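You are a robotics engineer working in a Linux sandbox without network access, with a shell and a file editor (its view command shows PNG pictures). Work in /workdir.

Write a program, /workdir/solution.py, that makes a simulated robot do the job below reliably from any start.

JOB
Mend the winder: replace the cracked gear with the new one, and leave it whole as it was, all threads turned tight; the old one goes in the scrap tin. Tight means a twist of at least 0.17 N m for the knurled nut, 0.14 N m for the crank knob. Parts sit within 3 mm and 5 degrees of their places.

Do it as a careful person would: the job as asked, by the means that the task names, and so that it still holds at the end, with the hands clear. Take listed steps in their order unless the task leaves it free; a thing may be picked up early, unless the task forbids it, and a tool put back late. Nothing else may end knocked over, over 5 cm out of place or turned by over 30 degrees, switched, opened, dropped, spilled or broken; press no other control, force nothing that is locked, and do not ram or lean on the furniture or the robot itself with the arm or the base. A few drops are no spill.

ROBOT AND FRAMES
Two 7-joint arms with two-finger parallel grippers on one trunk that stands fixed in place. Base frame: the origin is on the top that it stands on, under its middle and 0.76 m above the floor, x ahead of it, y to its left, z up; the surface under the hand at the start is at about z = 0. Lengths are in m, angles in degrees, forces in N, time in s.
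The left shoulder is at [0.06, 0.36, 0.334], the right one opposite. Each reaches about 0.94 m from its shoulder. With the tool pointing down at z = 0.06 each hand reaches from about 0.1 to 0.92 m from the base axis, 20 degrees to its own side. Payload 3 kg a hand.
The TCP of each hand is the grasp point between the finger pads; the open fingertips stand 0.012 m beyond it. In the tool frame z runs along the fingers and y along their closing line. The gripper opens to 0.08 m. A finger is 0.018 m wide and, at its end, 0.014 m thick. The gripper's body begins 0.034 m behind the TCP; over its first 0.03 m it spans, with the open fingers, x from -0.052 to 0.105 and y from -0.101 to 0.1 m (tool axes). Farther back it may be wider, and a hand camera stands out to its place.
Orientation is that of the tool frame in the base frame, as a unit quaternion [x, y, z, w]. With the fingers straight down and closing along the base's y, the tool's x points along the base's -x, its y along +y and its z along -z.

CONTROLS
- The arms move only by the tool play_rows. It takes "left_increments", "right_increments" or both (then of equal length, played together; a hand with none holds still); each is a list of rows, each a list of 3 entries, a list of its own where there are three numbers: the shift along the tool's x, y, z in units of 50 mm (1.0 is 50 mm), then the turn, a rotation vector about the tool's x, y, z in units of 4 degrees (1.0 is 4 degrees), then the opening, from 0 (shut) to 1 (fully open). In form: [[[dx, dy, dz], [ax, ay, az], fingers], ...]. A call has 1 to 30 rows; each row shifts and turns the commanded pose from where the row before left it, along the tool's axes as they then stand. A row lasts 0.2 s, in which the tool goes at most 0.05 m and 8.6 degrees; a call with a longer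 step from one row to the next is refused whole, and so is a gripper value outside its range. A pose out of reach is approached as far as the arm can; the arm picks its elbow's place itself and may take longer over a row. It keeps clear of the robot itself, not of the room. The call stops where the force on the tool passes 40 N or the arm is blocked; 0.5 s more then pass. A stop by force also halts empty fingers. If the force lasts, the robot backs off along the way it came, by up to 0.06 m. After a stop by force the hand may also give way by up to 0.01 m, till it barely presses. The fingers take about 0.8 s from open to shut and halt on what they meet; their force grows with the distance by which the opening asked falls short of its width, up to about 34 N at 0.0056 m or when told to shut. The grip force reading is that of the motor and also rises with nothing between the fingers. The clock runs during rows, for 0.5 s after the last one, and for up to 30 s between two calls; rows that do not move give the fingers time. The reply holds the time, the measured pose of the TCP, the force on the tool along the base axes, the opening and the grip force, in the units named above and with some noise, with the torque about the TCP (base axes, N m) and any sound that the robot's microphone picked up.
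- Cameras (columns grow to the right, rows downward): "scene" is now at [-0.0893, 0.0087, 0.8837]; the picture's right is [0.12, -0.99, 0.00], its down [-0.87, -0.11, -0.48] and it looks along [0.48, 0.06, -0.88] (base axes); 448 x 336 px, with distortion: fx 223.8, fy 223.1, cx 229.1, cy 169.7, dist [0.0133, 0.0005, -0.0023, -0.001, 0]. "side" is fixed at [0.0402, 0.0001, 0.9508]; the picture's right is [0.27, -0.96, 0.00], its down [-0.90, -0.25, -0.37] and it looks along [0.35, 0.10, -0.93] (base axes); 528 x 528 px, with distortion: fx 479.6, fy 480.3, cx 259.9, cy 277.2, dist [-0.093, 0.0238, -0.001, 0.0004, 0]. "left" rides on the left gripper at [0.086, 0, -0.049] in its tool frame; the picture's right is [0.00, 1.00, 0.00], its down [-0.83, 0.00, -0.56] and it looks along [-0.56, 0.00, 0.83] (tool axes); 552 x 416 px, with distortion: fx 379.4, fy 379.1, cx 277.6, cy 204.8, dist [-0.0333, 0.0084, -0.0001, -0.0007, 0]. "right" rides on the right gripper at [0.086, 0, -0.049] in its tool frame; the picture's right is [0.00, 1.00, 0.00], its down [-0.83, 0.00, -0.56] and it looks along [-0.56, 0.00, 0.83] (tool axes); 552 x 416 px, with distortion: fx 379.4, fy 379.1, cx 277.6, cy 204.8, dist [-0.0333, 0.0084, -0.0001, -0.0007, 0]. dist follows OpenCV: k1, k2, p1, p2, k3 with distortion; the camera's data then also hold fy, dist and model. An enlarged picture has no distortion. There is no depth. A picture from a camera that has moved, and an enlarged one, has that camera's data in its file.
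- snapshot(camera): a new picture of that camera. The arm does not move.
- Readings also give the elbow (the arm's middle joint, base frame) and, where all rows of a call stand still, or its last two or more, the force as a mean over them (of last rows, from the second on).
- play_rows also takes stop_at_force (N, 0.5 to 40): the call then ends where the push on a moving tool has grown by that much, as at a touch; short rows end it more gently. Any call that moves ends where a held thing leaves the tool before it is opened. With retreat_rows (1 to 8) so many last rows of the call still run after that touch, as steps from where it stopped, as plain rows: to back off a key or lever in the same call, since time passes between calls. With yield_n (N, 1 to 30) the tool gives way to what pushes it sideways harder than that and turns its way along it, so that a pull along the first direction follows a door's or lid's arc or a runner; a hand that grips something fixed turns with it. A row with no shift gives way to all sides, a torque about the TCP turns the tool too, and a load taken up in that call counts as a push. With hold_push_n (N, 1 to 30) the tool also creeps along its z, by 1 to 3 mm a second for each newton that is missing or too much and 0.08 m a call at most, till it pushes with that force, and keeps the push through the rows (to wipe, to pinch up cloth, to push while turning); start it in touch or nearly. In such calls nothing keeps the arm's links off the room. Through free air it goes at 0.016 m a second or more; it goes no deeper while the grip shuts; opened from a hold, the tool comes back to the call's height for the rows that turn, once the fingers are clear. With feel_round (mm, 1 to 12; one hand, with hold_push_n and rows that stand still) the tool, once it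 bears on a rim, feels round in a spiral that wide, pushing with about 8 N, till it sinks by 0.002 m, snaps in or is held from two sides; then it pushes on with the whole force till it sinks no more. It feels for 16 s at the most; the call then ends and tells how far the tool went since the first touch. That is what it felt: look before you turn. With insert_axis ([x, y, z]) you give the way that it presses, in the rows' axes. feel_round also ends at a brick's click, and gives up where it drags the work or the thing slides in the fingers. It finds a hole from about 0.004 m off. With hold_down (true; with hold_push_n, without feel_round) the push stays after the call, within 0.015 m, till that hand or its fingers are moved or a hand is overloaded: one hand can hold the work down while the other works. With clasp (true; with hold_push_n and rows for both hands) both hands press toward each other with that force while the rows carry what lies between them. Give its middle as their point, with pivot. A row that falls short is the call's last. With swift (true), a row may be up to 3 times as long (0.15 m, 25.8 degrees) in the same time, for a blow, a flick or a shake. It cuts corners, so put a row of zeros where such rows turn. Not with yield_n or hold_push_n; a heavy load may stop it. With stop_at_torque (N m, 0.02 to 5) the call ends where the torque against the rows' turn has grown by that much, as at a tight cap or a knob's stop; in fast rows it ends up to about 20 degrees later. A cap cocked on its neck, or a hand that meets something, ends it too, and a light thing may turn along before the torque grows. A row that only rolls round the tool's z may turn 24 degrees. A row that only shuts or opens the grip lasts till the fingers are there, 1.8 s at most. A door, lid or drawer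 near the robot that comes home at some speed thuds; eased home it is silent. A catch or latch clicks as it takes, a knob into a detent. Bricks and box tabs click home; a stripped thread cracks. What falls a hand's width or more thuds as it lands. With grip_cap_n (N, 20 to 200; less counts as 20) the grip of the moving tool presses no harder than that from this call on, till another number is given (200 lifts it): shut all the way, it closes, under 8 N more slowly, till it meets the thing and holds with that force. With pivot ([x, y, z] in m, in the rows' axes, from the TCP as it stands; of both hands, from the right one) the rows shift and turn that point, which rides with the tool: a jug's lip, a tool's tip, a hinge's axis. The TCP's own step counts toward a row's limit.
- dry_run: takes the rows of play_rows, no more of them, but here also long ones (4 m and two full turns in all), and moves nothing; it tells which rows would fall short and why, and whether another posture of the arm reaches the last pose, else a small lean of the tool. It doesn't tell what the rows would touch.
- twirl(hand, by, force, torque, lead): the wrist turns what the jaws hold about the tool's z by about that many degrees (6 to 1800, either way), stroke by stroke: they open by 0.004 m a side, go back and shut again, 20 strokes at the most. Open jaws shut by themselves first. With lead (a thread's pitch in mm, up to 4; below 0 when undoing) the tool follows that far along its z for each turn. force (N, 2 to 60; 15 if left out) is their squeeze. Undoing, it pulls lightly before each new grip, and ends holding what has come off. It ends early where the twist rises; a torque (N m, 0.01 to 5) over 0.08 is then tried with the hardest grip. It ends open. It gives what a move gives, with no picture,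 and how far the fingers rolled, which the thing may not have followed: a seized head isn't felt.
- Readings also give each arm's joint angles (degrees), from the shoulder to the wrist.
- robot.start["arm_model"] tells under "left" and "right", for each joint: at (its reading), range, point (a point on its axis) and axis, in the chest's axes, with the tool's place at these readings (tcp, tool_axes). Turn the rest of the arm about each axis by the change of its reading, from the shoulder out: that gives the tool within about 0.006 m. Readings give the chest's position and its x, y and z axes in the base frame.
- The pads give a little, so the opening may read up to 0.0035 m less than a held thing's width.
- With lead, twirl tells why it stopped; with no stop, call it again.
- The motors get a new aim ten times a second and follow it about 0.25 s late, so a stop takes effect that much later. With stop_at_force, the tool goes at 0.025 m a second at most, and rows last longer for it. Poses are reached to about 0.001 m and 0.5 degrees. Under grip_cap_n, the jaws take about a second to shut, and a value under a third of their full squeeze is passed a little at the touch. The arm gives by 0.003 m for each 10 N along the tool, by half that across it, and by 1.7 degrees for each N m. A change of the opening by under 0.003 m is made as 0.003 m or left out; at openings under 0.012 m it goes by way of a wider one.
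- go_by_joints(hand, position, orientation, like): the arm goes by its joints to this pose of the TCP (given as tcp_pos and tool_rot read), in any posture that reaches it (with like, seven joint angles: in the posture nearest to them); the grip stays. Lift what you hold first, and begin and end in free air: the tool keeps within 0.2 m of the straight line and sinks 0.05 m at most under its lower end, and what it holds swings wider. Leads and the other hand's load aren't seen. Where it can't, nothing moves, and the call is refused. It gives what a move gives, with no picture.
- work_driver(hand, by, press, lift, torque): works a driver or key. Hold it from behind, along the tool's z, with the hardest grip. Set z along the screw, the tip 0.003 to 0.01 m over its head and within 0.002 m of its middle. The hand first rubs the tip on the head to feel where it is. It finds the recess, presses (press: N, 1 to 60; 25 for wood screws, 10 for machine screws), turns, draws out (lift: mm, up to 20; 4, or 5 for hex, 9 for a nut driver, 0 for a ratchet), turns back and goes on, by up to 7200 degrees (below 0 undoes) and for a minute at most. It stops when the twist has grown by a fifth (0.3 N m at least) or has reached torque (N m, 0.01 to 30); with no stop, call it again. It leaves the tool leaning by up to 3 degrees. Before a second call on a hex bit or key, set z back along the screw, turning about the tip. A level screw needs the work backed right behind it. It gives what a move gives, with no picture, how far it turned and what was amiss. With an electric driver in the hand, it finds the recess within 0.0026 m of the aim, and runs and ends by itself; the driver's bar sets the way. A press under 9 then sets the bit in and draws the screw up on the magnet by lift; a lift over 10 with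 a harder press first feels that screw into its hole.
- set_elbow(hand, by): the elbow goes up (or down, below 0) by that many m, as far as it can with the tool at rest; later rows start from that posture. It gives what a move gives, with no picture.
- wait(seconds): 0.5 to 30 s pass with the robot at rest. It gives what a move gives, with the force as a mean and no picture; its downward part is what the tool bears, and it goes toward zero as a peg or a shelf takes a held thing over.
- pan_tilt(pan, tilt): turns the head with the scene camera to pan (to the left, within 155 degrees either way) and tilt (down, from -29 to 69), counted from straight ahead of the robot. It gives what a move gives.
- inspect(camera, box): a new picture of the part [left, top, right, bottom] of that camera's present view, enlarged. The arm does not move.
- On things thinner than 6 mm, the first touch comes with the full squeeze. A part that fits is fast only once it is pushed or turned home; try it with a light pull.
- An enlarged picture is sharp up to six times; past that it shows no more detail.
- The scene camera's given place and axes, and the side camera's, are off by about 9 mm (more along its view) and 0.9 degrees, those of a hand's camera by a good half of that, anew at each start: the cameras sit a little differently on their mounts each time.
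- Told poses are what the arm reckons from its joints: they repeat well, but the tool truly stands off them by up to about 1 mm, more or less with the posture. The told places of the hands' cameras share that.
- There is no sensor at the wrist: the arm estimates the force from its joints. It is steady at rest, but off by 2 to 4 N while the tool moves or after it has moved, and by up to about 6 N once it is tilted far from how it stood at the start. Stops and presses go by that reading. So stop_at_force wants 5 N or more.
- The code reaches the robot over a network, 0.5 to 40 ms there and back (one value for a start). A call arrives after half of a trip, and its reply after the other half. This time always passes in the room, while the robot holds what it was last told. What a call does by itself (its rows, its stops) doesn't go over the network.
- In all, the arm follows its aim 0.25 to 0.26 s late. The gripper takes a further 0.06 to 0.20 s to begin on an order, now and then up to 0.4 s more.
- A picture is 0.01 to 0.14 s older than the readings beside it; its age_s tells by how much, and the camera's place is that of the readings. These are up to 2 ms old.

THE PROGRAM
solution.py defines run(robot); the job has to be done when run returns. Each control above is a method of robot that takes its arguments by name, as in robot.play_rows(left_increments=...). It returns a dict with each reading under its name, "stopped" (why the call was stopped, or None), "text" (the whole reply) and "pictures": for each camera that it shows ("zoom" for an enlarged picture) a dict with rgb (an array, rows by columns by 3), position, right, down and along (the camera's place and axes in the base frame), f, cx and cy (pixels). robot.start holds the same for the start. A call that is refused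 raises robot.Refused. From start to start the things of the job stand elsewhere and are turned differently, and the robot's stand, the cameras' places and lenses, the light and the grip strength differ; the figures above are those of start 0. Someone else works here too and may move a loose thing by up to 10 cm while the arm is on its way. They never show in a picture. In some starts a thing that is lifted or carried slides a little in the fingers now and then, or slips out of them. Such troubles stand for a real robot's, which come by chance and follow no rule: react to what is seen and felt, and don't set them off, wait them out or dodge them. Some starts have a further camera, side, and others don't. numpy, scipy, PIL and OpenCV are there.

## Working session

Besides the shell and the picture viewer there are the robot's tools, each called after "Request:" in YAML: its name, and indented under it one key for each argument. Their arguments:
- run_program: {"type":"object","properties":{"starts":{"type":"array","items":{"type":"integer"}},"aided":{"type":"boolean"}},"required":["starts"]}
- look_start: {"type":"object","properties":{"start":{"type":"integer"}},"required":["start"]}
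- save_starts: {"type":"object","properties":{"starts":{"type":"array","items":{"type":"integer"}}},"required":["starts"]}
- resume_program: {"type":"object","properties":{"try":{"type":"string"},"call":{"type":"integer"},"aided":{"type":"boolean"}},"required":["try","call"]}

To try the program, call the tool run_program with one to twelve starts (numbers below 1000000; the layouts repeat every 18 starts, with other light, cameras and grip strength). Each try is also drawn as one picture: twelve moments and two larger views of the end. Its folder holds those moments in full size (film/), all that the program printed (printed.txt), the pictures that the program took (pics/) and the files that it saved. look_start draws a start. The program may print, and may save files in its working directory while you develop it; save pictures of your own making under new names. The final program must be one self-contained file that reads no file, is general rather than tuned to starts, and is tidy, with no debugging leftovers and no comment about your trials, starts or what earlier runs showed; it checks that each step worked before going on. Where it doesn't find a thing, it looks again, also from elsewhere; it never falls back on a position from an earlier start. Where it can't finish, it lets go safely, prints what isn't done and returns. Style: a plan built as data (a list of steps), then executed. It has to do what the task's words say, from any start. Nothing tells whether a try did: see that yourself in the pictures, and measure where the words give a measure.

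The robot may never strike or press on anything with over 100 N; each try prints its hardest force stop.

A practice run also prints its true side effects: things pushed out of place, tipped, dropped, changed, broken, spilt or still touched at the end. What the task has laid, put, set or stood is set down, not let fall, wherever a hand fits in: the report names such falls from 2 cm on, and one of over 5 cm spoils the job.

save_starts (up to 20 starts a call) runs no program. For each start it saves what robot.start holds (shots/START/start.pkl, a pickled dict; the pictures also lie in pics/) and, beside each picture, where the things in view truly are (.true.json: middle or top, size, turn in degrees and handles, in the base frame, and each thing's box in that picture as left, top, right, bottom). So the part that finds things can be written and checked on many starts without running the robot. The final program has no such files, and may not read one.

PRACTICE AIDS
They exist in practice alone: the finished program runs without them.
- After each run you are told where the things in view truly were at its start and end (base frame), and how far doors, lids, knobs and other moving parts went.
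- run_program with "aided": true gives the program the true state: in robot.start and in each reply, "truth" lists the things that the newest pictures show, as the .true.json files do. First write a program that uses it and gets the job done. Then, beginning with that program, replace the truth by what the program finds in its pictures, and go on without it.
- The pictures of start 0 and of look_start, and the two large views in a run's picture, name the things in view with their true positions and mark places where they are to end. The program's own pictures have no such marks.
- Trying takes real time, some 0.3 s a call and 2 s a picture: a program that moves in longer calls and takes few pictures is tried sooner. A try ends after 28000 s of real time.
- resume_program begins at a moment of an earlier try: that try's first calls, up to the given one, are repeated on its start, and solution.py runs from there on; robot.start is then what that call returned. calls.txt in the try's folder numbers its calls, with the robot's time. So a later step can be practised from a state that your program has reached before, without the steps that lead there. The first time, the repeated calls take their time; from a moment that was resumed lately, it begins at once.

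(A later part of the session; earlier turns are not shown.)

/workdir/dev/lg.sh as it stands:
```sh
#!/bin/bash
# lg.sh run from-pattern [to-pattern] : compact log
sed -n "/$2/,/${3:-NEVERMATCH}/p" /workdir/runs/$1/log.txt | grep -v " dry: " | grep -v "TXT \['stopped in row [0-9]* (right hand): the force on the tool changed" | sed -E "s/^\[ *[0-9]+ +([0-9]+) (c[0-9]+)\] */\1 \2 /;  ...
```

Request:
run_program:
  starts: [1,2,3,4,6,9,10,12,13,15,16,17]
  aided: true

```text
start 1: the program ran to its end; ended at 890 s after 453 calls; force stops 0; side effects: none; picture: runs/021_start1/film.png
truly, at the start (base frame, m): large gear middle [0.305, 0.13, 0.047], turned -90.0 degrees; new gear middle [0.245, -0.07, 0.018], turned -90.0 degrees; bridge plate middle [0.305, 0.18, 0.051], turned -90.0 degrees; crank middle [0.305, 0.105, 0.081], turned -90.0 degrees; winding cone middle [0.305, 0.244, 0.105], turned -90.0 degrees; knurled nut middle [0.305, 0.312, 0.062], turned -90.0 degrees; knurled nut middle [0.305, 0.048, 0.062], turned -90.0 degrees; crank knob middle [0.305, 0.13, 0.08], turned -90.0 degrees; cracked gear middle [0.305, 0.201, 0.034], turned -90.0 degrees; scrap tin top [0.395, -0.095, 0.012], turned -90.0 degrees; adapter cord middle [0.779, -0.171, 0.23]; clip jaw middle [0.788, 0.113, 0.346], turned to 1.9 degrees (shut -18.0, open 28.0); adapter switch middle [0.771, -0.152, 0.16], slid to -0.0 (shut 0.0, open 0.002); steel clip middle [0.797, 0.123, 0.338], turned -92.0 degrees; wide cable plug middle [0.727, -0.158, 0.124], turned -90.0 degrees; phone charger middle [0.76, -0.154, 0.126], turned -90.0 degrees
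truly, at the end (base frame, m): large gear middle [0.303, 0.129, 0.047], turned -89.0 degrees; new gear middle [0.303, 0.2, 0.034], turned -90.0 degrees; bridge plate middle [0.303, 0.178, 0.051], turned -90.0 degrees; crank middle [0.302, 0.104, 0.081], turned -92.0 degrees; winding cone middle [0.303, 0.242, 0.105], turned -90.0 degrees; knurled nut middle [0.303, 0.311, 0.062], turned -86.0 degrees; knurled nut middle [0.303, 0.047, 0.062], turned 128.0 degrees; crank knob middle [0.303, 0.129, 0.08], turned 146.0 degrees; cracked gear middle [0.395, -0.097, 0.022], turned -90.0 degrees; scrap tin top [0.395, -0.095, 0.012], turned -90.0 degrees; winder base middle [0.303, 0.179, 0.068], turned -90.0 degrees; work board middle [0.325, 0.18, 0.004], turned -90.0 degrees; bottle cap middle [0.609, 0.555, 0.185], turned -78.0 degrees; winder leaflet middle [0.614, 0.162, 0.133], turned -90.0 degrees; water bottle middle [0.609, 0.555, 0.094], turned -78.0 degrees; scrap tin middle [0.395, -0.095, 0.019], turned -90.0 degrees
truly, parts that move: clip jaw turns from -18 (shut) to 28 (open) degrees: 1.9 at the start, 1.9 to 1.9 on the way, 1.9 at the end; adapter switch slides from 0 (shut) to 2 (open) mm: -0 at the start, -0 to -0 on the way, -0 at the end
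the left nut holds a twist of 0.37 N m
the right nut holds a twist of 0.24 N m
the knob holds a twist of 0.41 N m
the winder is mended

start 2: the program ran to its end; ended at 908 s after 454 calls; force stops 0; side effects: none; picture: runs/021_start2/film.png
truly, at the start (base frame, m): large gear middle [0.355, 0.08, 0.047], turned -90.0 degrees; new gear middle [0.295, -0.12, 0.018], turned -90.0 degrees; bridge plate middle [0.355, 0.13, 0.051], turned -90.0 degrees; crank middle [0.355, 0.055, 0.081], turned -90.0 degrees; winding cone middle [0.355, 0.194, 0.105], turned -90.0 degrees; knurled nut middle [0.355, 0.262, 0.062], turned -90.0 degrees; knurled nut middle [0.355, -0.002, 0.062], turned -90.0 degrees; crank knob middle [0.355, 0.08, 0.08], turned -90.0 degrees; cracked gear middle [0.355, 0.151, 0.034], turned -90.0 degrees; scrap tin top [0.445, -0.145, 0.012], turned -90.0 degrees; adapter plug middle [0.827, -0.225, 0.279], turned -90.0 degrees; string loop middle [0.848, -0.067, 0.439]; adapter cord middle [0.829, -0.221, 0.23]; wide cable plug middle [0.777, -0.208, 0.124], turned -90.0 degrees; clip jaw middle [0.838, 0.063, 0.346], turned to 1.9 degrees (shut -18.0, open 28.0); adapter switch middle [0.821, -0.202, 0.16], slid to -0.0 (shut 0.0, open 0.002)
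truly, at the end (base frame, m): large gear middle [0.359, 0.083, 0.047], turned -88.0 degrees; new gear middle [0.359, 0.154, 0.034], turned -90.0 degrees; bridge plate middle [0.359, 0.133, 0.051], turned -90.0 degrees; crank middle [0.358, 0.059, 0.081], turned -91.0 degrees; winding cone middle [0.358, 0.198, 0.105], turned -91.0 degrees; knurled nut middle [0.358, 0.265, 0.062], turned -81.0 degrees; knurled nut middle [0.359, 0.001, 0.062], turned 120.0 degrees; crank knob middle [0.358, 0.083, 0.08], turned -93.0 degrees; cracked gear middle [0.449, -0.145, 0.022], turned -90.0 degrees; scrap tin top [0.446, -0.144, 0.012], turned -90.0 degrees; winder base middle [0.358, 0.133, 0.068], turned -90.0 degrees; work board middle [0.376, 0.131, 0.004], turned -90.0 degrees; winder leaflet middle [0.653, 0.072, 0.133], turned -91.0 degrees; bottle cap middle [0.659, 0.505, 0.185], turned -78.0 degrees; crumpled tissue middle [0.618, 0.421, 0.008], its own corners [[0.61, 0.445, 0.0], [0.6, 0.409, 0.0], [0.625, 0.401, 0.0], [0.641, 0.437, 0.0]], 56% lying open; scrap tin middle [0.446, -0.144, 0.019], turned -90.0 degrees
truly, parts that move: clip jaw turns from -18 (shut) to 28 (open) degrees: 1.9 at the start, 1.9 to 1.9 on the way, 1.9 at the end; adapter switch slides from 0 (shut) to 2 (open) mm: -0 at the start, -0 to -0 on the way, -0 at the end
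the left nut holds a twist of 0.25 N m
the right nut holds a twist of 0.39 N m
the knob holds a twist of 0.27 N m
the winder is mended

start 3: the program ran to its end; ended at 960 s after 473 calls; force stops 0; side effects: none; picture: runs/021_start3/film.png
truly, at the start (base frame, m): large gear middle [0.355, 0.03, 0.047], turned -90.0 degrees; new gear middle [0.295, -0.17, 0.018], turned -90.0 degrees; bridge plate middle [0.355, 0.08, 0.051], turned -90.0 degrees; crank middle [0.355, 0.005, 0.081], turned -90.0 degrees; winding cone middle [0.355, 0.144, 0.105], turned -90.0 degrees; knurled nut middle [0.355, 0.212, 0.062], turned -90.0 degrees; knurled nut middle [0.355, -0.052, 0.062], turned -90.0 degrees; crank knob middle [0.355, 0.03, 0.08], turned -90.0 degrees; cracked gear middle [0.355, 0.101, 0.034], turned -90.0 degrees; scrap tin top [0.445, -0.195, 0.012], turned -90.0 degrees; bottle cap middle [0.659, 0.455, 0.185], turned -78.0 degrees; scrap tin middle [0.445, -0.195, 0.019], turned -90.0 degrees; wide cable plug middle [0.777, -0.258, 0.124], turned -90.0 degrees; winder leaflet middle [0.656, 0.056, 0.133], turned -89.0 degrees; adapter switch middle [0.821, -0.252, 0.16], slid to -0.0 (shut 0.0, open 0.002); string loop middle [0.848, -0.117, 0.439]
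truly, at the end (base frame, m): large gear middle [0.352, 0.033, 0.047], turned -88.0 degrees; new gear middle [0.353, 0.104, 0.034], turned -91.0 degrees; bridge plate middle [0.352, 0.083, 0.051], turned -90.0 degrees; crank middle [0.352, 0.008, 0.081], turned -91.0 degrees; winding cone middle [0.353, 0.147, 0.105], turned -90.0 degrees; knurled nut middle [0.353, 0.215, 0.062], turned -79.0 degrees; knurled nut middle [0.352, -0.049, 0.062], turned -105.0 degrees; crank knob middle [0.353, 0.033, 0.08], turned 134.0 degrees; cracked gear middle [0.449, -0.191, 0.022], turned -90.0 degrees; scrap tin top [0.445, -0.194, 0.012], turned -90.0 degrees; winder base middle [0.353, 0.083, 0.068], turned -90.0 degrees; work board middle [0.375, 0.081, 0.004], turned -90.0 degrees; winder leaflet middle [0.656, 0.056, 0.133], turned -89.0 degrees; bottle cap middle [0.659, 0.455, 0.185], turned -78.0 degrees; crumpled tissue middle [0.618, 0.371, 0.008], its own corners [[0.61, 0.395, 0.0], [0.6, 0.359, 0.0], [0.625, 0.351, 0.0], [0.641, 0.387, 0.0]], 56% lying open; scrap tin middle [0.445, -0.194, 0.019], turned -90.0 degrees
truly, parts that move: adapter switch slides from 0 (shut) to 2 (open) mm: -0 at the start, -0 to -0 on the way, -0 at the end
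the left nut holds a twist of 0.38 N m
the right nut holds a twist of 0.26 N m
the knob holds a twist of 0.42 N m
the winder is mended

start 4: the program ran to its end; ended at 904 s after 458 calls; force stops 0; side effects: none; picture: runs/021_start4/film.png
truly, at the start (base frame, m): large gear middle [0.305, 0.13, 0.047], turned -90.0 degrees; new gear middle [0.245, -0.07, 0.018], turned -90.0 degrees; bridge plate middle [0.305, 0.18, 0.051], turned -90.0 degrees; crank middle [0.305, 0.105, 0.081], turned -90.0 degrees; winding cone middle [0.305, 0.244, 0.105], turned -90.0 degrees; knurled nut middle [0.305, 0.312, 0.062], turned -90.0 degrees; knurled nut middle [0.305, 0.048, 0.062], turned -90.0 degrees; crank knob middle [0.305, 0.13, 0.08], turned -90.0 degrees; cracked gear middle [0.305, 0.201, 0.034], turned -90.0 degrees; scrap tin top [0.395, -0.095, 0.012], turned -90.0 degrees; bottle cap middle [0.609, 0.555, 0.185], turned -78.0 degrees; water bottle middle [0.609, 0.555, 0.094], turned -78.0 degrees; butterfly ornament middle [0.795, 0.403, 0.295], turned -90.0 degrees; crumpled tissue middle [0.568, 0.471, 0.008], its own corners [[0.56, 0.495, 0.0], [0.55, 0.459, 0.0], [0.575, 0.451, 0.0], [0.591, 0.487, 0.0]], 56% lying open; tub lid middle [0.7, 0.63, 0.115], turned -86.0 degrees; clip jaw middle [0.788, 0.113, 0.346], turned to 1.9 degrees (shut -18.0, open 28.0)
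truly, at the end (base frame, m): large gear middle [0.302, 0.132, 0.047], turned -89.0 degrees; new gear middle [0.303, 0.204, 0.034], turned -90.0 degrees; bridge plate middle [0.303, 0.183, 0.051], turned -90.0 degrees; crank middle [0.301, 0.108, 0.081], turned -92.0 degrees; winding cone middle [0.303, 0.248, 0.105], turned -91.0 degrees; knurled nut middle [0.304, 0.315, 0.062], turned -63.0 degrees; knurled nut middle [0.302, 0.051, 0.062], turned -98.0 degrees; crank knob middle [0.303, 0.133, 0.08], turned -86.0 degrees; cracked gear middle [0.395, -0.093, 0.022], turned -89.0 degrees; scrap tin top [0.394, -0.094, 0.012], turned -90.0 degrees; winder base middle [0.303, 0.183, 0.068], turned -90.0 degrees; work board middle [0.325, 0.181, 0.004], turned -90.0 degrees; bottle cap middle [0.609, 0.555, 0.185], turned -78.0 degrees; winder leaflet middle [0.607, 0.151, 0.133], turned -91.0 degrees; crumpled tissue middle [0.568, 0.471, 0.008], its own corners [[0.56, 0.495, 0.0], [0.55, 0.459, 0.0], [0.575, 0.451, 0.0], [0.591, 0.487, 0.0]], 56% lying open; water bottle middle [0.609, 0.555, 0.094], turned -78.0 degrees
truly, parts that move: clip jaw turns from -18 (shut) to 28 (open) degrees: 1.9 at the start, 1.9 to 1.9 on the way, 1.9 at the end
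the left nut holds a twist of 0.25 N m
the right nut holds a twist of 0.25 N m
the knob holds a twist of 0.40 N m
the winder is mended

start 6: the program ran to its end; ended at 176 s after 100 calls; force stops 0; side effects: ww knob is still touched; picture: runs/021_start6/film.png
truly, at the start (base frame, m): large gear middle [0.355, 0.13, 0.047], turned -90.0 degrees; new gear middle [0.295, -0.07, 0.018], turned -90.0 degrees; bridge plate middle [0.355, 0.18, 0.051], turned -90.0 degrees; crank middle [0.355, 0.105, 0.081], turned -90.0 degrees; winding cone middle [0.355, 0.244, 0.105], turned -90.0 degrees; knurled nut middle [0.355, 0.312, 0.062], turned -90.0 degrees; knurled nut middle [0.355, 0.048, 0.062], turned -90.0 degrees; crank knob middle [0.355, 0.13, 0.08], turned -90.0 degrees; cracked gear middle [0.355, 0.201, 0.034], turned -90.0 degrees; scrap tin top [0.445, -0.095, 0.012], turned -90.0 degrees; bottle cap middle [0.659, 0.555, 0.185], turned -78.0 degrees; string loop middle [0.848, -0.018, 0.439]; adapter cord middle [0.829, -0.171, 0.23]; clip jaw middle [0.838, 0.113, 0.346], turned to 1.9 degrees (shut -18.0, open 28.0); wide cable plug middle [0.777, -0.158, 0.124], turned -90.0 degrees; adapter switch middle [0.821, -0.152, 0.16], slid to -0.0 (shut 0.0, open 0.002)
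truly, at the end (base frame, m): large gear middle [0.354, 0.129, 0.047], turned -90.0 degrees; small gear middle [0.354, 0.243, 0.047], turned -90.0 degrees; new gear middle [0.295, -0.07, 0.018], turned -90.0 degrees; bridge plate middle [0.354, 0.179, 0.051], turned -90.0 degrees; crank middle [0.355, 0.104, 0.08], turned -88.0 degrees; winding cone middle [0.485, 0.272, 0.056], turned -90.0 degrees; knurled nut middle [0.354, 0.311, 0.062], turned -90.0 degrees; knurled nut middle [0.354, 0.047, 0.062], turned -90.0 degrees; crank knob middle [0.508, 0.007, 0.058], turned -91.0 degrees; cracked gear middle [0.354, 0.2, 0.034], turned -90.0 degrees; scrap tin top [0.445, -0.095, 0.012], turned -90.0 degrees; scrap tin middle [0.445, -0.095, 0.019], turned -90.0 degrees; winder leaflet middle [0.652, 0.147, 0.133], turned -89.0 degrees; work board middle [0.375, 0.18, 0.004], turned -90.0 degrees; winder base middle [0.354, 0.179, 0.068], turned -90.0 degrees; charging cable plug middle [0.325, -0.248, 0.003], turned -54.0 degrees
truly, parts that move: clip jaw turns from -18 (shut) to 28 (open) degrees: 1.9 at the start, 1.9 to 1.9 on the way, 1.9 at the end; adapter switch slides from 0 (shut) to 2 (open) mm: -0 at the start, -0 to -0 on the way, -0 at the end
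take off knob: something lies where the knob should go
take off knob: there is no room for the knob
take off knob: there is no room for the knob
take off knob: there is no room for the knob
take off knob: there is no room for the knob
not done: take off knob, take off crank, take off right nut, take off left nut, take off plate, scrap cracked gear, put on new gear, put on plate, put on left nut, screw home left nut, put on right nut, screw home right nut, put on crank, put on knob, screw home knob, put on cone, withdraw

start 9: the program ran to its end; ended at 928 s after 462 calls; force stops 0; side effects: none; picture: runs/021_start9/film.png
truly, at the start (base frame, m): large gear middle [0.355, 0.13, 0.047], turned -90.0 degrees; new gear middle [0.295, -0.07, 0.018], turned -90.0 degrees; bridge plate middle [0.355, 0.18, 0.051], turned -90.0 degrees; crank middle [0.355, 0.105, 0.081], turned -90.0 degrees; winding cone middle [0.355, 0.244, 0.105], turned -90.0 degrees; knurled nut middle [0.355, 0.312, 0.062], turned -90.0 degrees; knurled nut middle [0.355, 0.048, 0.062], turned -90.0 degrees; crank knob middle [0.355, 0.13, 0.08], turned -90.0 degrees; cracked gear middle [0.355, 0.201, 0.034], turned -90.0 degrees; scrap tin top [0.445, -0.095, 0.012], turned -90.0 degrees; clip jaw middle [0.838, 0.113, 0.346], turned to 1.9 degrees (shut -18.0, open 28.0); winder leaflet middle [0.654, 0.131, 0.133], turned -90.0 degrees; wide cable plug middle [0.777, -0.158, 0.124], turned -90.0 degrees; adapter switch middle [0.821, -0.152, 0.16], slid to -0.0 (shut 0.0, open 0.002); phone charger middle [0.81, -0.154, 0.126], turned -90.0 degrees; aerial cable end middle [0.831, 0.217, 0.363]
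truly, at the end (base frame, m): large gear middle [0.351, 0.126, 0.047], turned -89.0 degrees; new gear middle [0.351, 0.196, 0.034], turned -90.0 degrees; bridge plate middle [0.351, 0.175, 0.051], turned -90.0 degrees; crank middle [0.351, 0.101, 0.081], turned -92.0 degrees; winding cone middle [0.352, 0.239, 0.105], turned -90.0 degrees; knurled nut middle [0.351, 0.308, 0.062], turned -79.0 degrees; knurled nut middle [0.352, 0.044, 0.062], turned 123.0 degrees; crank knob middle [0.352, 0.126, 0.08], turned 138.0 degrees; cracked gear middle [0.445, -0.097, 0.022], turned -90.0 degrees; scrap tin top [0.444, -0.096, 0.012], turned -90.0 degrees; winder base middle [0.352, 0.176, 0.068], turned -90.0 degrees; work board middle [0.375, 0.179, 0.004], turned -90.0 degrees; winder leaflet middle [0.654, 0.131, 0.133], turned -90.0 degrees; bottle cap middle [0.659, 0.555, 0.185], turned -78.0 degrees; scrap tin middle [0.444, -0.096, 0.019], turned -90.0 degrees; crumpled tissue middle [0.618, 0.471, 0.008], its own corners [[0.61, 0.495, 0.0], [0.6, 0.459, 0.0], [0.626, 0.451, 0.0], [0.641, 0.487, 0.0]], 56% lying open
truly, parts that move: clip jaw turns from -18 (shut) to 28 (open) degrees: 1.9 at the start, 1.9 to 1.9 on the way, 1.9 at the end; adapter switch slides from 0 (shut) to 2 (open) mm: -0 at the start, -0 to -0 on the way, -0 at the end
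the left nut holds a twist of 0.27 N m
the right nut holds a twist of 0.30 N m
the knob holds a twist of 0.33 N m
the winder is mended

start 10: the program ran to its end; ended at 999 s after 1354 calls; force stops 0; side effects: none; picture: runs/021_start10/film.png
truly, at the start (base frame, m): large gear middle [0.355, 0.13, 0.047], turned -90.0 degrees; new gear middle [0.295, -0.07, 0.018], turned -90.0 degrees; bridge plate middle [0.355, 0.18, 0.051], turned -90.0 degrees; crank middle [0.355, 0.105, 0.081], turned -90.0 degrees; winding cone middle [0.355, 0.244, 0.105], turned -90.0 degrees; knurled nut middle [0.355, 0.312, 0.062], turned -90.0 degrees; knurled nut middle [0.355, 0.048, 0.062], turned -90.0 degrees; crank knob middle [0.355, 0.13, 0.08], turned -90.0 degrees; cracked gear middle [0.355, 0.201, 0.034], turned -90.0 degrees; scrap tin top [0.445, -0.095, 0.012], turned -90.0 degrees; bottle cap middle [0.659, 0.555, 0.185], turned -78.0 degrees; water bottle middle [0.659, 0.555, 0.094], turned -78.0 degrees; crumpled tissue middle [0.618, 0.471, 0.008], its own corners [[0.61, 0.495, 0.0], [0.6, 0.459, 0.0], [0.626, 0.451, 0.0], [0.641, 0.487, 0.0]], 56% lying open; butterfly ornament middle [0.845, 0.403, 0.295], turned -90.0 degrees; scrap tin middle [0.445, -0.095, 0.019], turned -90.0 degrees; string loop middle [0.848, -0.018, 0.439]
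truly, at the end (base frame, m): large gear middle [0.356, 0.129, 0.047], turned -89.0 degrees; small gear middle [0.355, 0.243, 0.047], turned -90.0 degrees; new gear middle [0.295, -0.07, 0.018], turned -90.0 degrees; bridge plate middle [0.355, 0.18, 0.051], turned -90.0 degrees; crank middle [0.502, 0.093, 0.032], turned 23.0 degrees; winding cone middle [0.485, 0.272, 0.056], turned -90.0 degrees; knurled nut middle [0.21, 0.193, 0.012], turned -118.0 degrees; knurled nut middle [0.461, 0.009, 0.014], turned -95.0 degrees; crank knob middle [0.496, 0.008, 0.018], turned -93.0 degrees; cracked gear middle [0.356, 0.201, 0.034], turned -90.0 degrees; scrap tin top [0.445, -0.095, 0.012], turned -90.0 degrees; winder base middle [0.356, 0.18, 0.068], turned -90.0 degrees; work board middle [0.375, 0.18, 0.004], turned -90.0 degrees; scrap tin middle [0.445, -0.095, 0.019], turned -90.0 degrees; bottle cap middle [0.659, 0.555, 0.185], turned -78.0 degrees; wrist strap middle [0.276, -0.23, 0.002]
truly, parts that move: clip jaw turns from -18 (shut) to 28 (open) degrees: 1.9 at the start, 1.9 to 1.9 on the way, 1.9 at the end
take off left nut: stopped in row 10 (right hand): the held thing left the tool; the commanded pose is now the measured one
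take off left nut: the left nut is nowhere to be seen
take off left nut: the left nut is nowhere to be seen
take off left nut: the left nut is nowhere to be seen
take off left nut: the left nut is nowhere to be seen
not done: take off left nut, take off plate, scrap cracked gear, put on new gear, put on plate, put on left nut, screw home left nut, put on right nut, screw home right nut, put on crank, put on knob, screw home knob, put on cone, withdraw

start 12: the program ran to its end; ended at 882 s after 445 calls; force stops 0; side effects: none; picture: runs/021_start12/film.png
truly, at the start (base frame, m): large gear middle [0.355, 0.03, 0.047], turned -90.0 degrees; new gear middle [0.295, -0.17, 0.018], turned -90.0 degrees; bridge plate middle [0.355, 0.08, 0.051], turned -90.0 degrees; crank middle [0.355, 0.005, 0.081], turned -90.0 degrees; winding cone middle [0.355, 0.144, 0.105], turned -90.0 degrees; knurled nut middle [0.355, 0.212, 0.062], turned -90.0 degrees; knurled nut middle [0.355, -0.052, 0.062], turned -90.0 degrees; crank knob middle [0.355, 0.03, 0.08], turned -90.0 degrees; cracked gear middle [0.355, 0.101, 0.034], turned -90.0 degrees; scrap tin top [0.445, -0.195, 0.012], turned -90.0 degrees; string loop middle [0.848, -0.117, 0.439]; adapter cord middle [0.829, -0.271, 0.23]; wide cable plug middle [0.777, -0.258, 0.124], turned -90.0 degrees; clip jaw middle [0.838, 0.013, 0.346], turned to 1.9 degrees (shut -18.0, open 28.0); adapter switch middle [0.821, -0.252, 0.16], slid to -0.0 (shut 0.0, open 0.002); winder leaflet middle [0.652, 0.028, 0.133], turned -89.0 degrees
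truly, at the end (base frame, m): large gear middle [0.354, 0.026, 0.047], turned -88.0 degrees; new gear middle [0.354, 0.098, 0.034], turned -90.0 degrees; bridge plate middle [0.354, 0.077, 0.051], turned -90.0 degrees; crank middle [0.354, 0.002, 0.081], turned -91.0 degrees; winding cone middle [0.354, 0.141, 0.105], turned -89.0 degrees; knurled nut middle [0.354, 0.209, 0.062], turned 176.0 degrees; knurled nut middle [0.355, -0.055, 0.062], turned 128.0 degrees; crank knob middle [0.354, 0.027, 0.08], turned 142.0 degrees; cracked gear middle [0.446, -0.197, 0.022], turned -90.0 degrees; scrap tin top [0.445, -0.196, 0.012], turned -90.0 degrees; winder base middle [0.354, 0.077, 0.068], turned -90.0 degrees; work board middle [0.375, 0.079, 0.004], turned -90.0 degrees; winder leaflet middle [0.652, 0.028, 0.133], turned -89.0 degrees; bottle cap middle [0.659, 0.455, 0.185], turned -78.0 degrees; scrap tin middle [0.445, -0.196, 0.019], turned -90.0 degrees; crumpled tissue middle [0.618, 0.371, 0.008], its own corners [[0.61, 0.395, 0.0], [0.6, 0.359, 0.0], [0.625, 0.351, 0.0], [0.641, 0.387, 0.0]], 56% lying open
truly, parts that move: clip jaw turns from -18 (shut) to 28 (open) degrees: 1.9 at the start, 1.9 to 1.9 on the way, 1.9 at the end; adapter switch slides from 0 (shut) to 2 (open) mm: -0 at the start, -0 to -0 on the way, -0 at the end
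the left nut holds a twist of 0.30 N m
the right nut holds a twist of 0.32 N m
the knob holds a twist of 0.22 N m
the winder is mended

start 13: the program ran to its end; ended at 871 s after 446 calls; force stops 0; side effects: none; picture: runs/021_start13/film.png
truly, at the start (base frame, m): large gear middle [0.355, 0.03, 0.047], turned -90.0 degrees; new gear middle [0.295, -0.17, 0.018], turned -90.0 degrees; bridge plate middle [0.355, 0.08, 0.051], turned -90.0 degrees; crank middle [0.355, 0.005, 0.081], turned -90.0 degrees; winding cone middle [0.355, 0.144, 0.105], turned -90.0 degrees; knurled nut middle [0.355, 0.212, 0.062], turned -90.0 degrees; knurled nut middle [0.355, -0.052, 0.062], turned -90.0 degrees; crank knob middle [0.355, 0.03, 0.08], turned -90.0 degrees; cracked gear middle [0.355, 0.101, 0.034], turned -90.0 degrees; scrap tin top [0.445, -0.195, 0.012], turned -90.0 degrees; adapter plug middle [0.827, -0.275, 0.279], turned -90.0 degrees; adapter cord middle [0.829, -0.271, 0.23]; string loop middle [0.848, -0.117, 0.439]; adapter switch middle [0.821, -0.252, 0.16], slid to -0.0 (shut 0.0, open 0.002); wide cable plug middle [0.777, -0.258, 0.124], turned -90.0 degrees; phone charger middle [0.81, -0.254, 0.126], turned -90.0 degrees
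truly, at the end (base frame, m): large gear middle [0.355, 0.031, 0.047], turned -90.0 degrees; new gear middle [0.355, 0.103, 0.034], turned -90.0 degrees; bridge plate middle [0.355, 0.081, 0.051], turned -90.0 degrees; crank middle [0.354, 0.007, 0.081], turned -93.0 degrees; winding cone middle [0.355, 0.146, 0.105], turned -90.0 degrees; knurled nut middle [0.355, 0.213, 0.062], turned -80.0 degrees; knurled nut middle [0.355, -0.051, 0.062], turned 127.0 degrees; crank knob middle [0.355, 0.031, 0.08], turned 156.0 degrees; cracked gear middle [0.446, -0.194, 0.022], turned -90.0 degrees; scrap tin top [0.445, -0.194, 0.012], turned -90.0 degrees; winder base middle [0.355, 0.081, 0.068], turned -90.0 degrees; work board middle [0.375, 0.081, 0.004], turned -90.0 degrees; winder leaflet middle [0.657, 0.056, 0.133], turned -90.0 degrees; bottle cap middle [0.659, 0.455, 0.185], turned -78.0 degrees; crumpled tissue middle [0.618, 0.371, 0.008], its own corners [[0.61, 0.395, 0.0], [0.6, 0.359, 0.0], [0.625, 0.351, 0.0], [0.641, 0.387, 0.0]], 56% lying open; scrap tin middle [0.445, -0.194, 0.019], turned -90.0 degrees
truly, parts that move: adapter switch slides from 0 (shut) to 2 (open) mm: -0 at the start, -0 to -0 on the way, -0 at the end
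the left nut holds a twist of 0.27 N m
the right nut holds a twist of 0.31 N m
the knob holds a twist of 0.22 N m
the winder is mended

start 15: the program ran to its end; ended at 989 s after 501 calls; force stops 0; side effects: none; picture: runs/021_start15/film.png
truly, at the start (base frame, m): large gear middle [0.355, 0.03, 0.047], turned -90.0 degrees; new gear middle [0.295, -0.17, 0.018], turned -90.0 degrees; bridge plate middle [0.355, 0.08, 0.051], turned -90.0 degrees; crank middle [0.355, 0.005, 0.081], turned -90.0 degrees; winding cone middle [0.355, 0.144, 0.105], turned -90.0 degrees; knurled nut middle [0.355, 0.212, 0.062], turned -90.0 degrees; knurled nut middle [0.355, -0.052, 0.062], turned -90.0 degrees; crank knob middle [0.355, 0.03, 0.08], turned -90.0 degrees; cracked gear middle [0.355, 0.101, 0.034], turned -90.0 degrees; scrap tin top [0.445, -0.195, 0.012], turned -90.0 degrees; adapter plug middle [0.827, -0.275, 0.279], turned -90.0 degrees; adapter cord middle [0.829, -0.271, 0.23]; wide cable plug middle [0.777, -0.258, 0.124], turned -90.0 degrees; adapter switch middle [0.821, -0.252, 0.16], slid to -0.0 (shut 0.0, open 0.002); phone charger middle [0.81, -0.254, 0.126], turned -90.0 degrees; aerial cable end middle [0.831, 0.117, 0.363]
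truly, at the end (base frame, m): large gear middle [0.353, 0.026, 0.047], turned -84.0 degrees; new gear middle [0.353, 0.097, 0.034], turned -96.0 degrees; bridge plate middle [0.353, 0.076, 0.051], turned -90.0 degrees; crank middle [0.354, 0.001, 0.081], turned -87.0 degrees; winding cone middle [0.353, 0.14, 0.105], turned -87.0 degrees; knurled nut middle [0.353, 0.208, 0.062], turned -79.0 degrees; knurled nut middle [0.354, -0.056, 0.062], turned 121.0 degrees; crank knob middle [0.354, 0.026, 0.08], turned 14.0 degrees; cracked gear middle [0.446, -0.197, 0.022], turned -90.0 degrees; scrap tin top [0.445, -0.196, 0.012], turned -90.0 degrees; winder base middle [0.353, 0.076, 0.068], turned -90.0 degrees; work board middle [0.375, 0.079, 0.004], turned -90.0 degrees; winder leaflet middle [0.652, -0.014, 0.133], turned -90.0 degrees; bottle cap middle [0.659, 0.455, 0.185], turned -78.0 degrees; scrap tin middle [0.445, -0.196, 0.019], turned -90.0 degrees; crumpled tissue middle [0.618, 0.371, 0.008], its own corners [[0.61, 0.395, 0.0], [0.6, 0.359, 0.0], [0.625, 0.351, 0.0], [0.641, 0.387, 0.0]], 56% lying open
truly, parts that move: adapter switch slides from 0 (shut) to 2 (open) mm: -0 at the start, -0 to -0 on the way, -0 at the end
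the left nut holds a twist of 0.24 N m
the right nut holds a twist of 0.38 N m
put on crank: the crank is not seen in its place
put on knob: the knob has slid in the fingers
the knob holds a twist of 0.35 N m
the winder is mended

start 16: the program ran to its end; ended at 908 s after 463 calls; force stops 0; side effects: none; picture: runs/021_start16/film.png
truly, at the start (base frame, m): large gear middle [0.355, 0.13, 0.047], turned -90.0 degrees; new gear middle [0.295, -0.07, 0.018], turned -90.0 degrees; bridge plate middle [0.355, 0.18, 0.051], turned -90.0 degrees; crank middle [0.355, 0.105, 0.081], turned -90.0 degrees; winding cone middle [0.355, 0.244, 0.105], turned -90.0 degrees; knurled nut middle [0.355, 0.312, 0.062], turned -90.0 degrees; knurled nut middle [0.355, 0.048, 0.062], turned -90.0 degrees; crank knob middle [0.355, 0.13, 0.08], turned -90.0 degrees; cracked gear middle [0.355, 0.201, 0.034], turned -90.0 degrees; scrap tin top [0.445, -0.095, 0.012], turned -90.0 degrees; bottle cap middle [0.659, 0.555, 0.185], turned -78.0 degrees; scrap tin middle [0.445, -0.095, 0.019], turned -90.0 degrees; string loop middle [0.848, -0.017, 0.439]; wide cable plug middle [0.777, -0.158, 0.124], turned -90.0 degrees; adapter switch middle [0.821, -0.152, 0.16], slid to -0.0 (shut 0.0, open 0.002); butterfly ornament middle [0.845, 0.403, 0.295], turned -90.0 degrees
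truly, at the end (base frame, m): large gear middle [0.352, 0.13, 0.047], turned -90.0 degrees; new gear middle [0.352, 0.201, 0.034], turned -90.0 degrees; bridge plate middle [0.352, 0.18, 0.051], turned -90.0 degrees; crank middle [0.351, 0.106, 0.081], turned -93.0 degrees; winding cone middle [0.352, 0.245, 0.105], turned -90.0 degrees; knurled nut middle [0.353, 0.312, 0.062], turned 129.0 degrees; knurled nut middle [0.352, 0.048, 0.062], turned 120.0 degrees; crank knob middle [0.352, 0.13, 0.08], turned 130.0 degrees; cracked gear middle [0.445, -0.095, 0.022], turned -90.0 degrees; scrap tin top [0.445, -0.095, 0.012], turned -90.0 degrees; winder base middle [0.352, 0.18, 0.068], turned -90.0 degrees; work board middle [0.375, 0.18, 0.004], turned -90.0 degrees; winder leaflet middle [0.657, 0.16, 0.133], turned -91.0 degrees; bottle cap middle [0.659, 0.555, 0.185], turned -78.0 degrees; crumpled tissue middle [0.618, 0.471, 0.008], its own corners [[0.61, 0.495, 0.0], [0.6, 0.459, 0.0], [0.625, 0.451, 0.0], [0.641, 0.487, 0.0]], 56% lying open; scrap tin middle [0.445, -0.095, 0.019], turned -90.0 degrees
truly, parts that move: adapter switch slides from 0 (shut) to 2 (open) mm: -0 at the start, -0 to -0 on the way, -0 at the end; clip jaw turns from -18 (shut) to 28 (open) degrees: 1.9 at the start, 1.9 to 1.9 on the way, 1.9 at the end
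the left nut holds a twist of 0.35 N m
the right nut holds a twist of 0.32 N m
the knob holds a twist of 0.30 N m
the winder is mended

start 17: the program ran to its end; ended at 954 s after 773 calls; force stops 0; side effects: none; picture: runs/021_start17/film.png
truly, at the start (base frame, m): large gear middle [0.355, -0.02, 0.047], turned -90.0 degrees; new gear middle [0.295, -0.22, 0.018], turned -90.0 degrees; bridge plate middle [0.355, 0.03, 0.051], turned -90.0 degrees; crank middle [0.355, -0.045, 0.081], turned -90.0 degrees; winding cone middle [0.355, 0.094, 0.105], turned -90.0 degrees; knurled nut middle [0.355, 0.162, 0.062], turned -90.0 degrees; knurled nut middle [0.355, -0.102, 0.062], turned -90.0 degrees; crank knob middle [0.355, -0.02, 0.08], turned -90.0 degrees; cracked gear middle [0.355, 0.051, 0.034], turned -90.0 degrees; scrap tin top [0.445, -0.245, 0.012], turned -90.0 degrees; adapter plug middle [0.827, -0.325, 0.279], turned -90.0 degrees; aerial cable end middle [0.831, 0.067, 0.363]; adapter cord middle [0.829, -0.321, 0.23]; bottle cap middle [0.659, 0.405, 0.185], turned -78.0 degrees; butterfly ornament middle [0.845, 0.253, 0.295], turned -90.0 degrees; wide cable plug middle [0.777, -0.308, 0.124], turned -90.0 degrees
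truly, at the end (base frame, m): large gear middle [0.356, -0.02, 0.047], turned -90.0 degrees; small gear middle [0.355, 0.094, 0.047], turned -90.0 degrees; new gear middle [0.295, -0.22, 0.018], turned -90.0 degrees; bridge plate middle [0.253, 0.031, 0.013], turned -90.0 degrees; crank middle [0.502, -0.059, 0.032], turned 22.0 degrees; winding cone middle [0.486, 0.121, 0.056], turned -90.0 degrees; knurled nut middle [0.492, -0.013, 0.014], turned -135.0 degrees; knurled nut middle [0.461, -0.142, 0.014], turned -104.0 degrees; crank knob middle [0.496, -0.143, 0.018], turned -98.0 degrees; cracked gear middle [0.45, -0.246, 0.022], turned -90.0 degrees; scrap tin top [0.445, -0.245, 0.012], turned -90.0 degrees; winder base middle [0.355, 0.03, 0.068], turned -90.0 degrees; work board middle [0.375, 0.03, 0.004], turned -90.0 degrees; handwritten list middle [0.394, 0.527, 0.0], its own corners [[0.267, 0.541, 0.0], [0.338, 0.412, 0.0], [0.522, 0.512, 0.0], [0.451, 0.642, 0.0]], 100% lying open; crumpled tissue middle [0.618, 0.321, 0.008], its own corners [[0.61, 0.345, 0.0], [0.6, 0.309, 0.0], [0.626, 0.301, 0.0], [0.641, 0.337, 0.0]], 56% lying open; bottle cap middle [0.659, 0.405, 0.185], turned -78.0 degrees
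truly, parts that move: adapter switch slides from 0 (shut) to 2 (open) mm: -0 at the start, -0 to -0 on the way, -0 at the end; blue door tag turns from -35 (shut) to 35 (open) degrees: -0 at the start, -0 to -0 on the way, -0 at the end; door key turns from -35 (shut) to 35 (open) degrees: 0 at the start, 0 to 0 on the way, 0 at the end
scrap cracked gear: the cracked gear is nowhere to be seen
scrap cracked gear: the arm fell short
scrap cracked gear: the arm fell short
scrap cracked gear: the arm fell short
scrap cracked gear: the cracked gear is nowhere to be seen
not done: scrap cracked gear, put on new gear, put on plate, put on left nut, screw home left nut, put on right nut, screw home right nut, put on crank, put on knob, screw home knob, put on cone, withdraw
```

```bash
cd /workdir; W=210 dev/lg.sh 021_start6 "STEP 6" | tail -14; echo; W=210 dev/lg.sh 021_start17 "STEP 11" | head -24; echo;  W=210 dev/lg.sh 021_start10 "STEP 9" | grep -A12 "hand_left_nut" | head -24
```

```text
164 c94 020_hand_knob sup 0.79 shift [1.81 3.4 3.5] turn [-3.83 2.09 -0.] TRUE [0.504, 0.007, 0.047] y-91.0 t0 [0.038, 0.057]
164 c94 SLID knob unmoved 0.36
167 c95 play 13 sf6 at [508. 6.9 16.8 -0.3 4.4] e [-0.3 -0.4 9.5 -0. 0.1] F [-0.9 1.1 -0.6] Mz -0.04 op 0.0242 41.9 J [38. 0. 35.]
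168 c96 play 7 sf6 at [508. 6.9 16.7 -0.3 4.4] e [-0.3 -0.4 9.4 -0. 0.1] F [-1. 0.6 -0.8] Mz -0.07 op 0.0242 42.2 J [38. 0. 35.]
168 c96 PRINT take off knob: something lies where the knob should go
169 c97 play 2 sf15 at [507.8 7.1 26.3 -0.3 4.4] e [-0.2 0.2 -0.4 -0. 0.] F [-0.3 -0.3 -2.3] Mz -0.19 op 0.0242 42.3 J [38. 0. 35.]
169 c97 PRINT take off knob: there is no room for the knob
171 c98 play 3 sf15 at [508. 6.9 37.3 -0.3 4.4] e [0. 0. 0.6 0. 0.] F [0.6 0.1 -1.6] Mz -0.08 op 0.0242 42.3 J [38. 0. 35.]
171 c98 PRINT take off knob: there is no room for the knob
174 c99 play 3 sf15 at [507.9 7. 46.7 -0.3 4.4] e [-0.1 0.1 -0. 0. 0.] F [-0.2 -0.2 -1.9] Mz -0.09 op 0.0242 41.8 J [38. 0. 35.]
174 c99 PRINT take off knob: there is no room for the knob
176 c100 play 3 sf15 at [507.9 7.1 56.4 -0.3 4.4] e [-0.1 0.2 -0.3 0. 0.] F [-0.9 0.4 -1.9] Mz -0.11 op 0.0242 41.6 J [39. 0. 35.]
176 c100 PRINT take off knob: there is no room for the knob
176 c100 PRINT not done: take off knob, take off crank, take off right nut, take off left nut, take off plate, scrap cracked gear, put on new gear, put on plate, put on left nut, screw home left nut, put on rig

402 c200 === STEP 11 scrap cracked gear
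411 c204 play 31 at [451.8 -245.6 85.6 0.5 0.2] e [0.7 0.3 -0.6 0.5 0.2] F [-0.4 -0.4 -1.4] Mz 0.23 op 0.0476 0.1 J [24. -7. 13.]
411 c205 038_tin OK sup [0.82] [451. -245.4 5.4] y-0.3 d [-0.1 0.5 -0.5] y0.0 base d [0. -0. -0.] y-0.0 TRUE [0.445, -0.245, 0.012] y-90.0 tNone None
415 c207 play 16 at [356. 52.3 101.6 90. 0.2] e [0.1 0.7 -0.9 -0.1 0.2] F [-0.5 -1.2 0.] Mz 0.2 op 0.0317 0.2 J [40. 13. -30.]
415 c208 039_cracked_gear OK sup [0.9, 0.88] [355.8 51.5 24.3] y-0.0 d [-0.1 -0.2 0.3] y-0.1 base d [-0.2 -0.1 0.1] y-0.1 TRUE [0.355, 0.051, 0.034] y-90.0 t0 [0.024, 0.045]
420 c209 play 16 sf8 at [356. 51.6 42.4 90. 0.2] e [0.2 0.1 -0.4 0. 0.2] F [0.5 -1.5 -0.1] Mz 0.15 op 0.0317 0.1 J [42. 10. -26.]
421 c210 play 1 cap200 at [356.1 51.5 43.2 90. 0.2] e [0.3 0. 0.4 0. 0.2] F [-0.9 -1.3 -1.4] Mz 0.15 op 0.02 42.9 J [42. 10. -26.]
421 c211 040_hand_cracked_gear sup 0.79 shift [0.51 -0.03 -0.15] turn [0.24 0.03 0.1] TRUE [0.356, 0.051, 0.034] y-90.0 t0 [0.024, 0.045]
423 c212 play 5 sf15 at [356.1 51.5 66.6 90. 0.2] e [0.3 0. -0.2 0. 0.2] F [0.4 0.6 -0.4] Mz 0.26 op 0.02 42.9 J [41. 12. -28.]
428 c214 play 19 at [451.2 -245.5 55.8 89.6 0.1] e [0.2 -0.1 -1.2 -0.1 -0.2] F [-1.2 0.5 0.3] Mz 0.16 op 0.02 43.3 J [14. 2. -72.]
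428 c215 041_hand_cracked_gear sup 0.83 shift [0.38 -0.02 -0.01] turn [-0.14 0.11 0.06] TRUE [0.451, -0.246, 0.047] y-90.0 t0 [0.036, 0.057]
428 c215 firm cracked gear unmoved 0.57
430 c216 play 12 sf6 at [450.7 -245.4 31.2 89.6 0.1] e [-0.2 -0. 6.9 -0.1 -0.2] F [-0.2 -0.5 2.7] Mz 0.15 op 0.02 42.7 J [15. 1. -71.]
432 c217 play 5 at [450.7 -245.5 91. 89.6 0.1] e [-0.1 -0.1 -0.2 -0. 0.] F [-0.2 -0.4 -0.4] Mz 0.13 op 0.032 0.0 J [13. 3. -73.]
432 c218 042_cracked_gear NOT SEEN sup [0.61] [451. -245.4 9.4] y-0.3 d [0. 0. 0.] y-0.0 base d [0. 0. 0.] y0.0 TRUE [0.45, -0.246, 0.022] y-90.0 t0 [0.012, 0.033]
436 c221 play 9 at [387.6 -262.7 238. 89.4 20.2] e [1.1 0.5 0.4 0.3 0.2] F [1.7 -0.9 -1.5] Mz 0.02 op 0.08 0.0 J [16. 9. -55.]
436 c222 043_scan_cracked_gear [('[238.7 -239.4 7.6] y-3.3', 0.51), ('[236.8 -183.7 7.6] y-0.3', 0.5), ('[236.3 -154.6 7.5] y-12.7', 0.46), ('[283.4 -314. 7.6] y-12.6', 0.44), ('[531.4 -48.3 7.6] y-0.1', 0.33)]
446 c239 play 11 at [239. -238.9 88.4 50. 15.1] e [0.3 0.5 0.4 -0. 0.1] F [0.5 -0.1 -0.8] Mz 0.15 op 0.08 0.0 J [-22. 84. -53.]
446 c240 044_cracked_gear NOT SEEN sup [0.2] [238.7 -239.4 7.6] y-3.3 d [0. 0. 0.] y-0.0 base d [0. 0. 0.] y0.0 TRUE [0.45, -0.246, 0.022] y-90.0 t0 [0.012, 0.033]
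449 c257 play 5 at [237.3 -183.4 88.1 50. 15.1] e [0.5 0.3 0. -0. 0.1] F [0.3 -1.9 -0.1] Mz 0.12 op 0.08 0.0 J [-23. 88. -47.]
449 c258 045_cracked_gear NOT SEEN sup [0.24] [236.8 -183.7 7.6] y-0.3 d [0. 0. 0.] y-0.0 base d [0. 0. 0.] y0.0 TRUE [0.45, -0.246, 0.022] y-90.0 t0 [0.012, 0.033]
452 c261 play 12 at [389. -100.9 238.3 88.8 20.2] e [0. -0. 0.7 -0.3 0.2] F [0.9 0.6 -0.2] Mz 0.06 op 0.08 0.1 J [-40. 80. -72.]
452 c262 046_scan_cracked_gear [('[245.3 -147.9 7.6] y-9.0', 0.52), ('[544.9 -172.3 7.6] y-17.1', 0.25), ('[161.5 72.7 7.6] y-3.1', 0.17), ('[172.7 142.6 7.6] y9.7', 0.09), ('[209.1 171.1 7.6] y-6.7', 0.0)]
462 c265 play 15 at [245.9 -148.3 88.2 0.1 -0.3] e [0.7 -0.3 0.1 0.1 -0.3] F [1.5 -0.4 0.5] Mz 0.19 op 0.08 0.1 J [-16. 92. -3.]

375 c185 034_hand_left_nut sup 0.99 shift [0.56 -0.12 -0.42] turn [0.31 0.25 0.] TRUE [0.356, 0.311, 0.071] y-48.0 t0 [0.065, 0.077]
376 c186 play 3 sf15 at [356.7 312. 88.1 70.2 -12.1] e [0.2 0. -0.1 -0.1 -0.1] F [0.8 0. -1.] Mz -0.04 op 0.0239 44.8 J [63. 4. -3.]
377 c187 play 3 at [356.4 312.5 88.2 15.1 -12.] e [-0.1 0.6 0. -0.2 -0.] F [0.9 0.3 -0.8] Mz 0.07 op 0.0239 45.2 J [80. -15. 54.]
380 c190 TXT ['stopped in row 10 (right hand): the held thing left the tool; the commanded pose is now the measured one']
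380 c190 play 13 at [279.2 137.4 102.7 0.6 -12.4] e [-0.2 -0.2 56.4 0. -0.2] F [2.1 0.8 1.6] Mz -0.03 op 0.0 34.7 J [96. -27. 75.]
380 c190 PRINT take off left nut: stopped in row 10 (right hand): the held thing left the tool; the commanded pose is now the measured one
384 c191 play 13 sf15 at [278.5 137.6 163. 0.6 -12.4] e [-0.7 0.2 0.3 0. 0.] F [1.3 -0.2 -1.7] Mz -0.02 op 0.008 0.1 J [98. -29. 76.]
387 c194 play 15 at [392.1 52.1 238.4 89.1 20.3] e [0.4 0.4 0.1 -0.1 0.3] F [1.1 2.9 -1.1] Mz -0.02 op 0.08 0.1 J [78. -24. -32.]
387 c195 035_scan_left_nut [('[230.5 296.1 8.3] y0.0', 0.82), ('[261.4 272.6 8.3] y0.0', 0.68), ('[268.8 242.8 8.2] y0.0', 0.64), ('[268.8 242.8 8.2] y0.0', 0.63), ('[133.9 283.7 8.3] y-0.0', 0.29)]
396 c226 play 17 at [230.2 296.3 80.2 130. 15.2] e [-0.3 0.2 0. 0. 0.2] F [2.4 -1.1 -0.1] Mz 0.03 op 0.08 0.0 J [57. 28. -32.]
396 c227 036_left_nut NOT SEEN sup [0.42] [230.5 296.1 8.3] y0.0 d [0. 0. 0.] y0.0 base d [0. 0. 0.] y-0.0 TRUE [0.21, 0.193, 0.012] y-118.0 t33 [-0.003, 0.026]
402 c234 play 22 at [260.9 272.6 80.4 -0.1 0.] e [-0.5 0.1 0.2 -0.1 0.] F [2.2 -0.3 -0.8] Mz 0.1 op 0.08 0.1 J [63. 10. 78.]
402 c235 037_left_nut NOT SEEN sup [0.31] [261.4 272.6 8.3] y0.0 d [0. 0. 0.] y-0.0 base d [0. 0. 0.] y-0.0 TRUE [0.21, 0.193, 0.012] y-118.0 t33 [-0.003, 0.026]
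```

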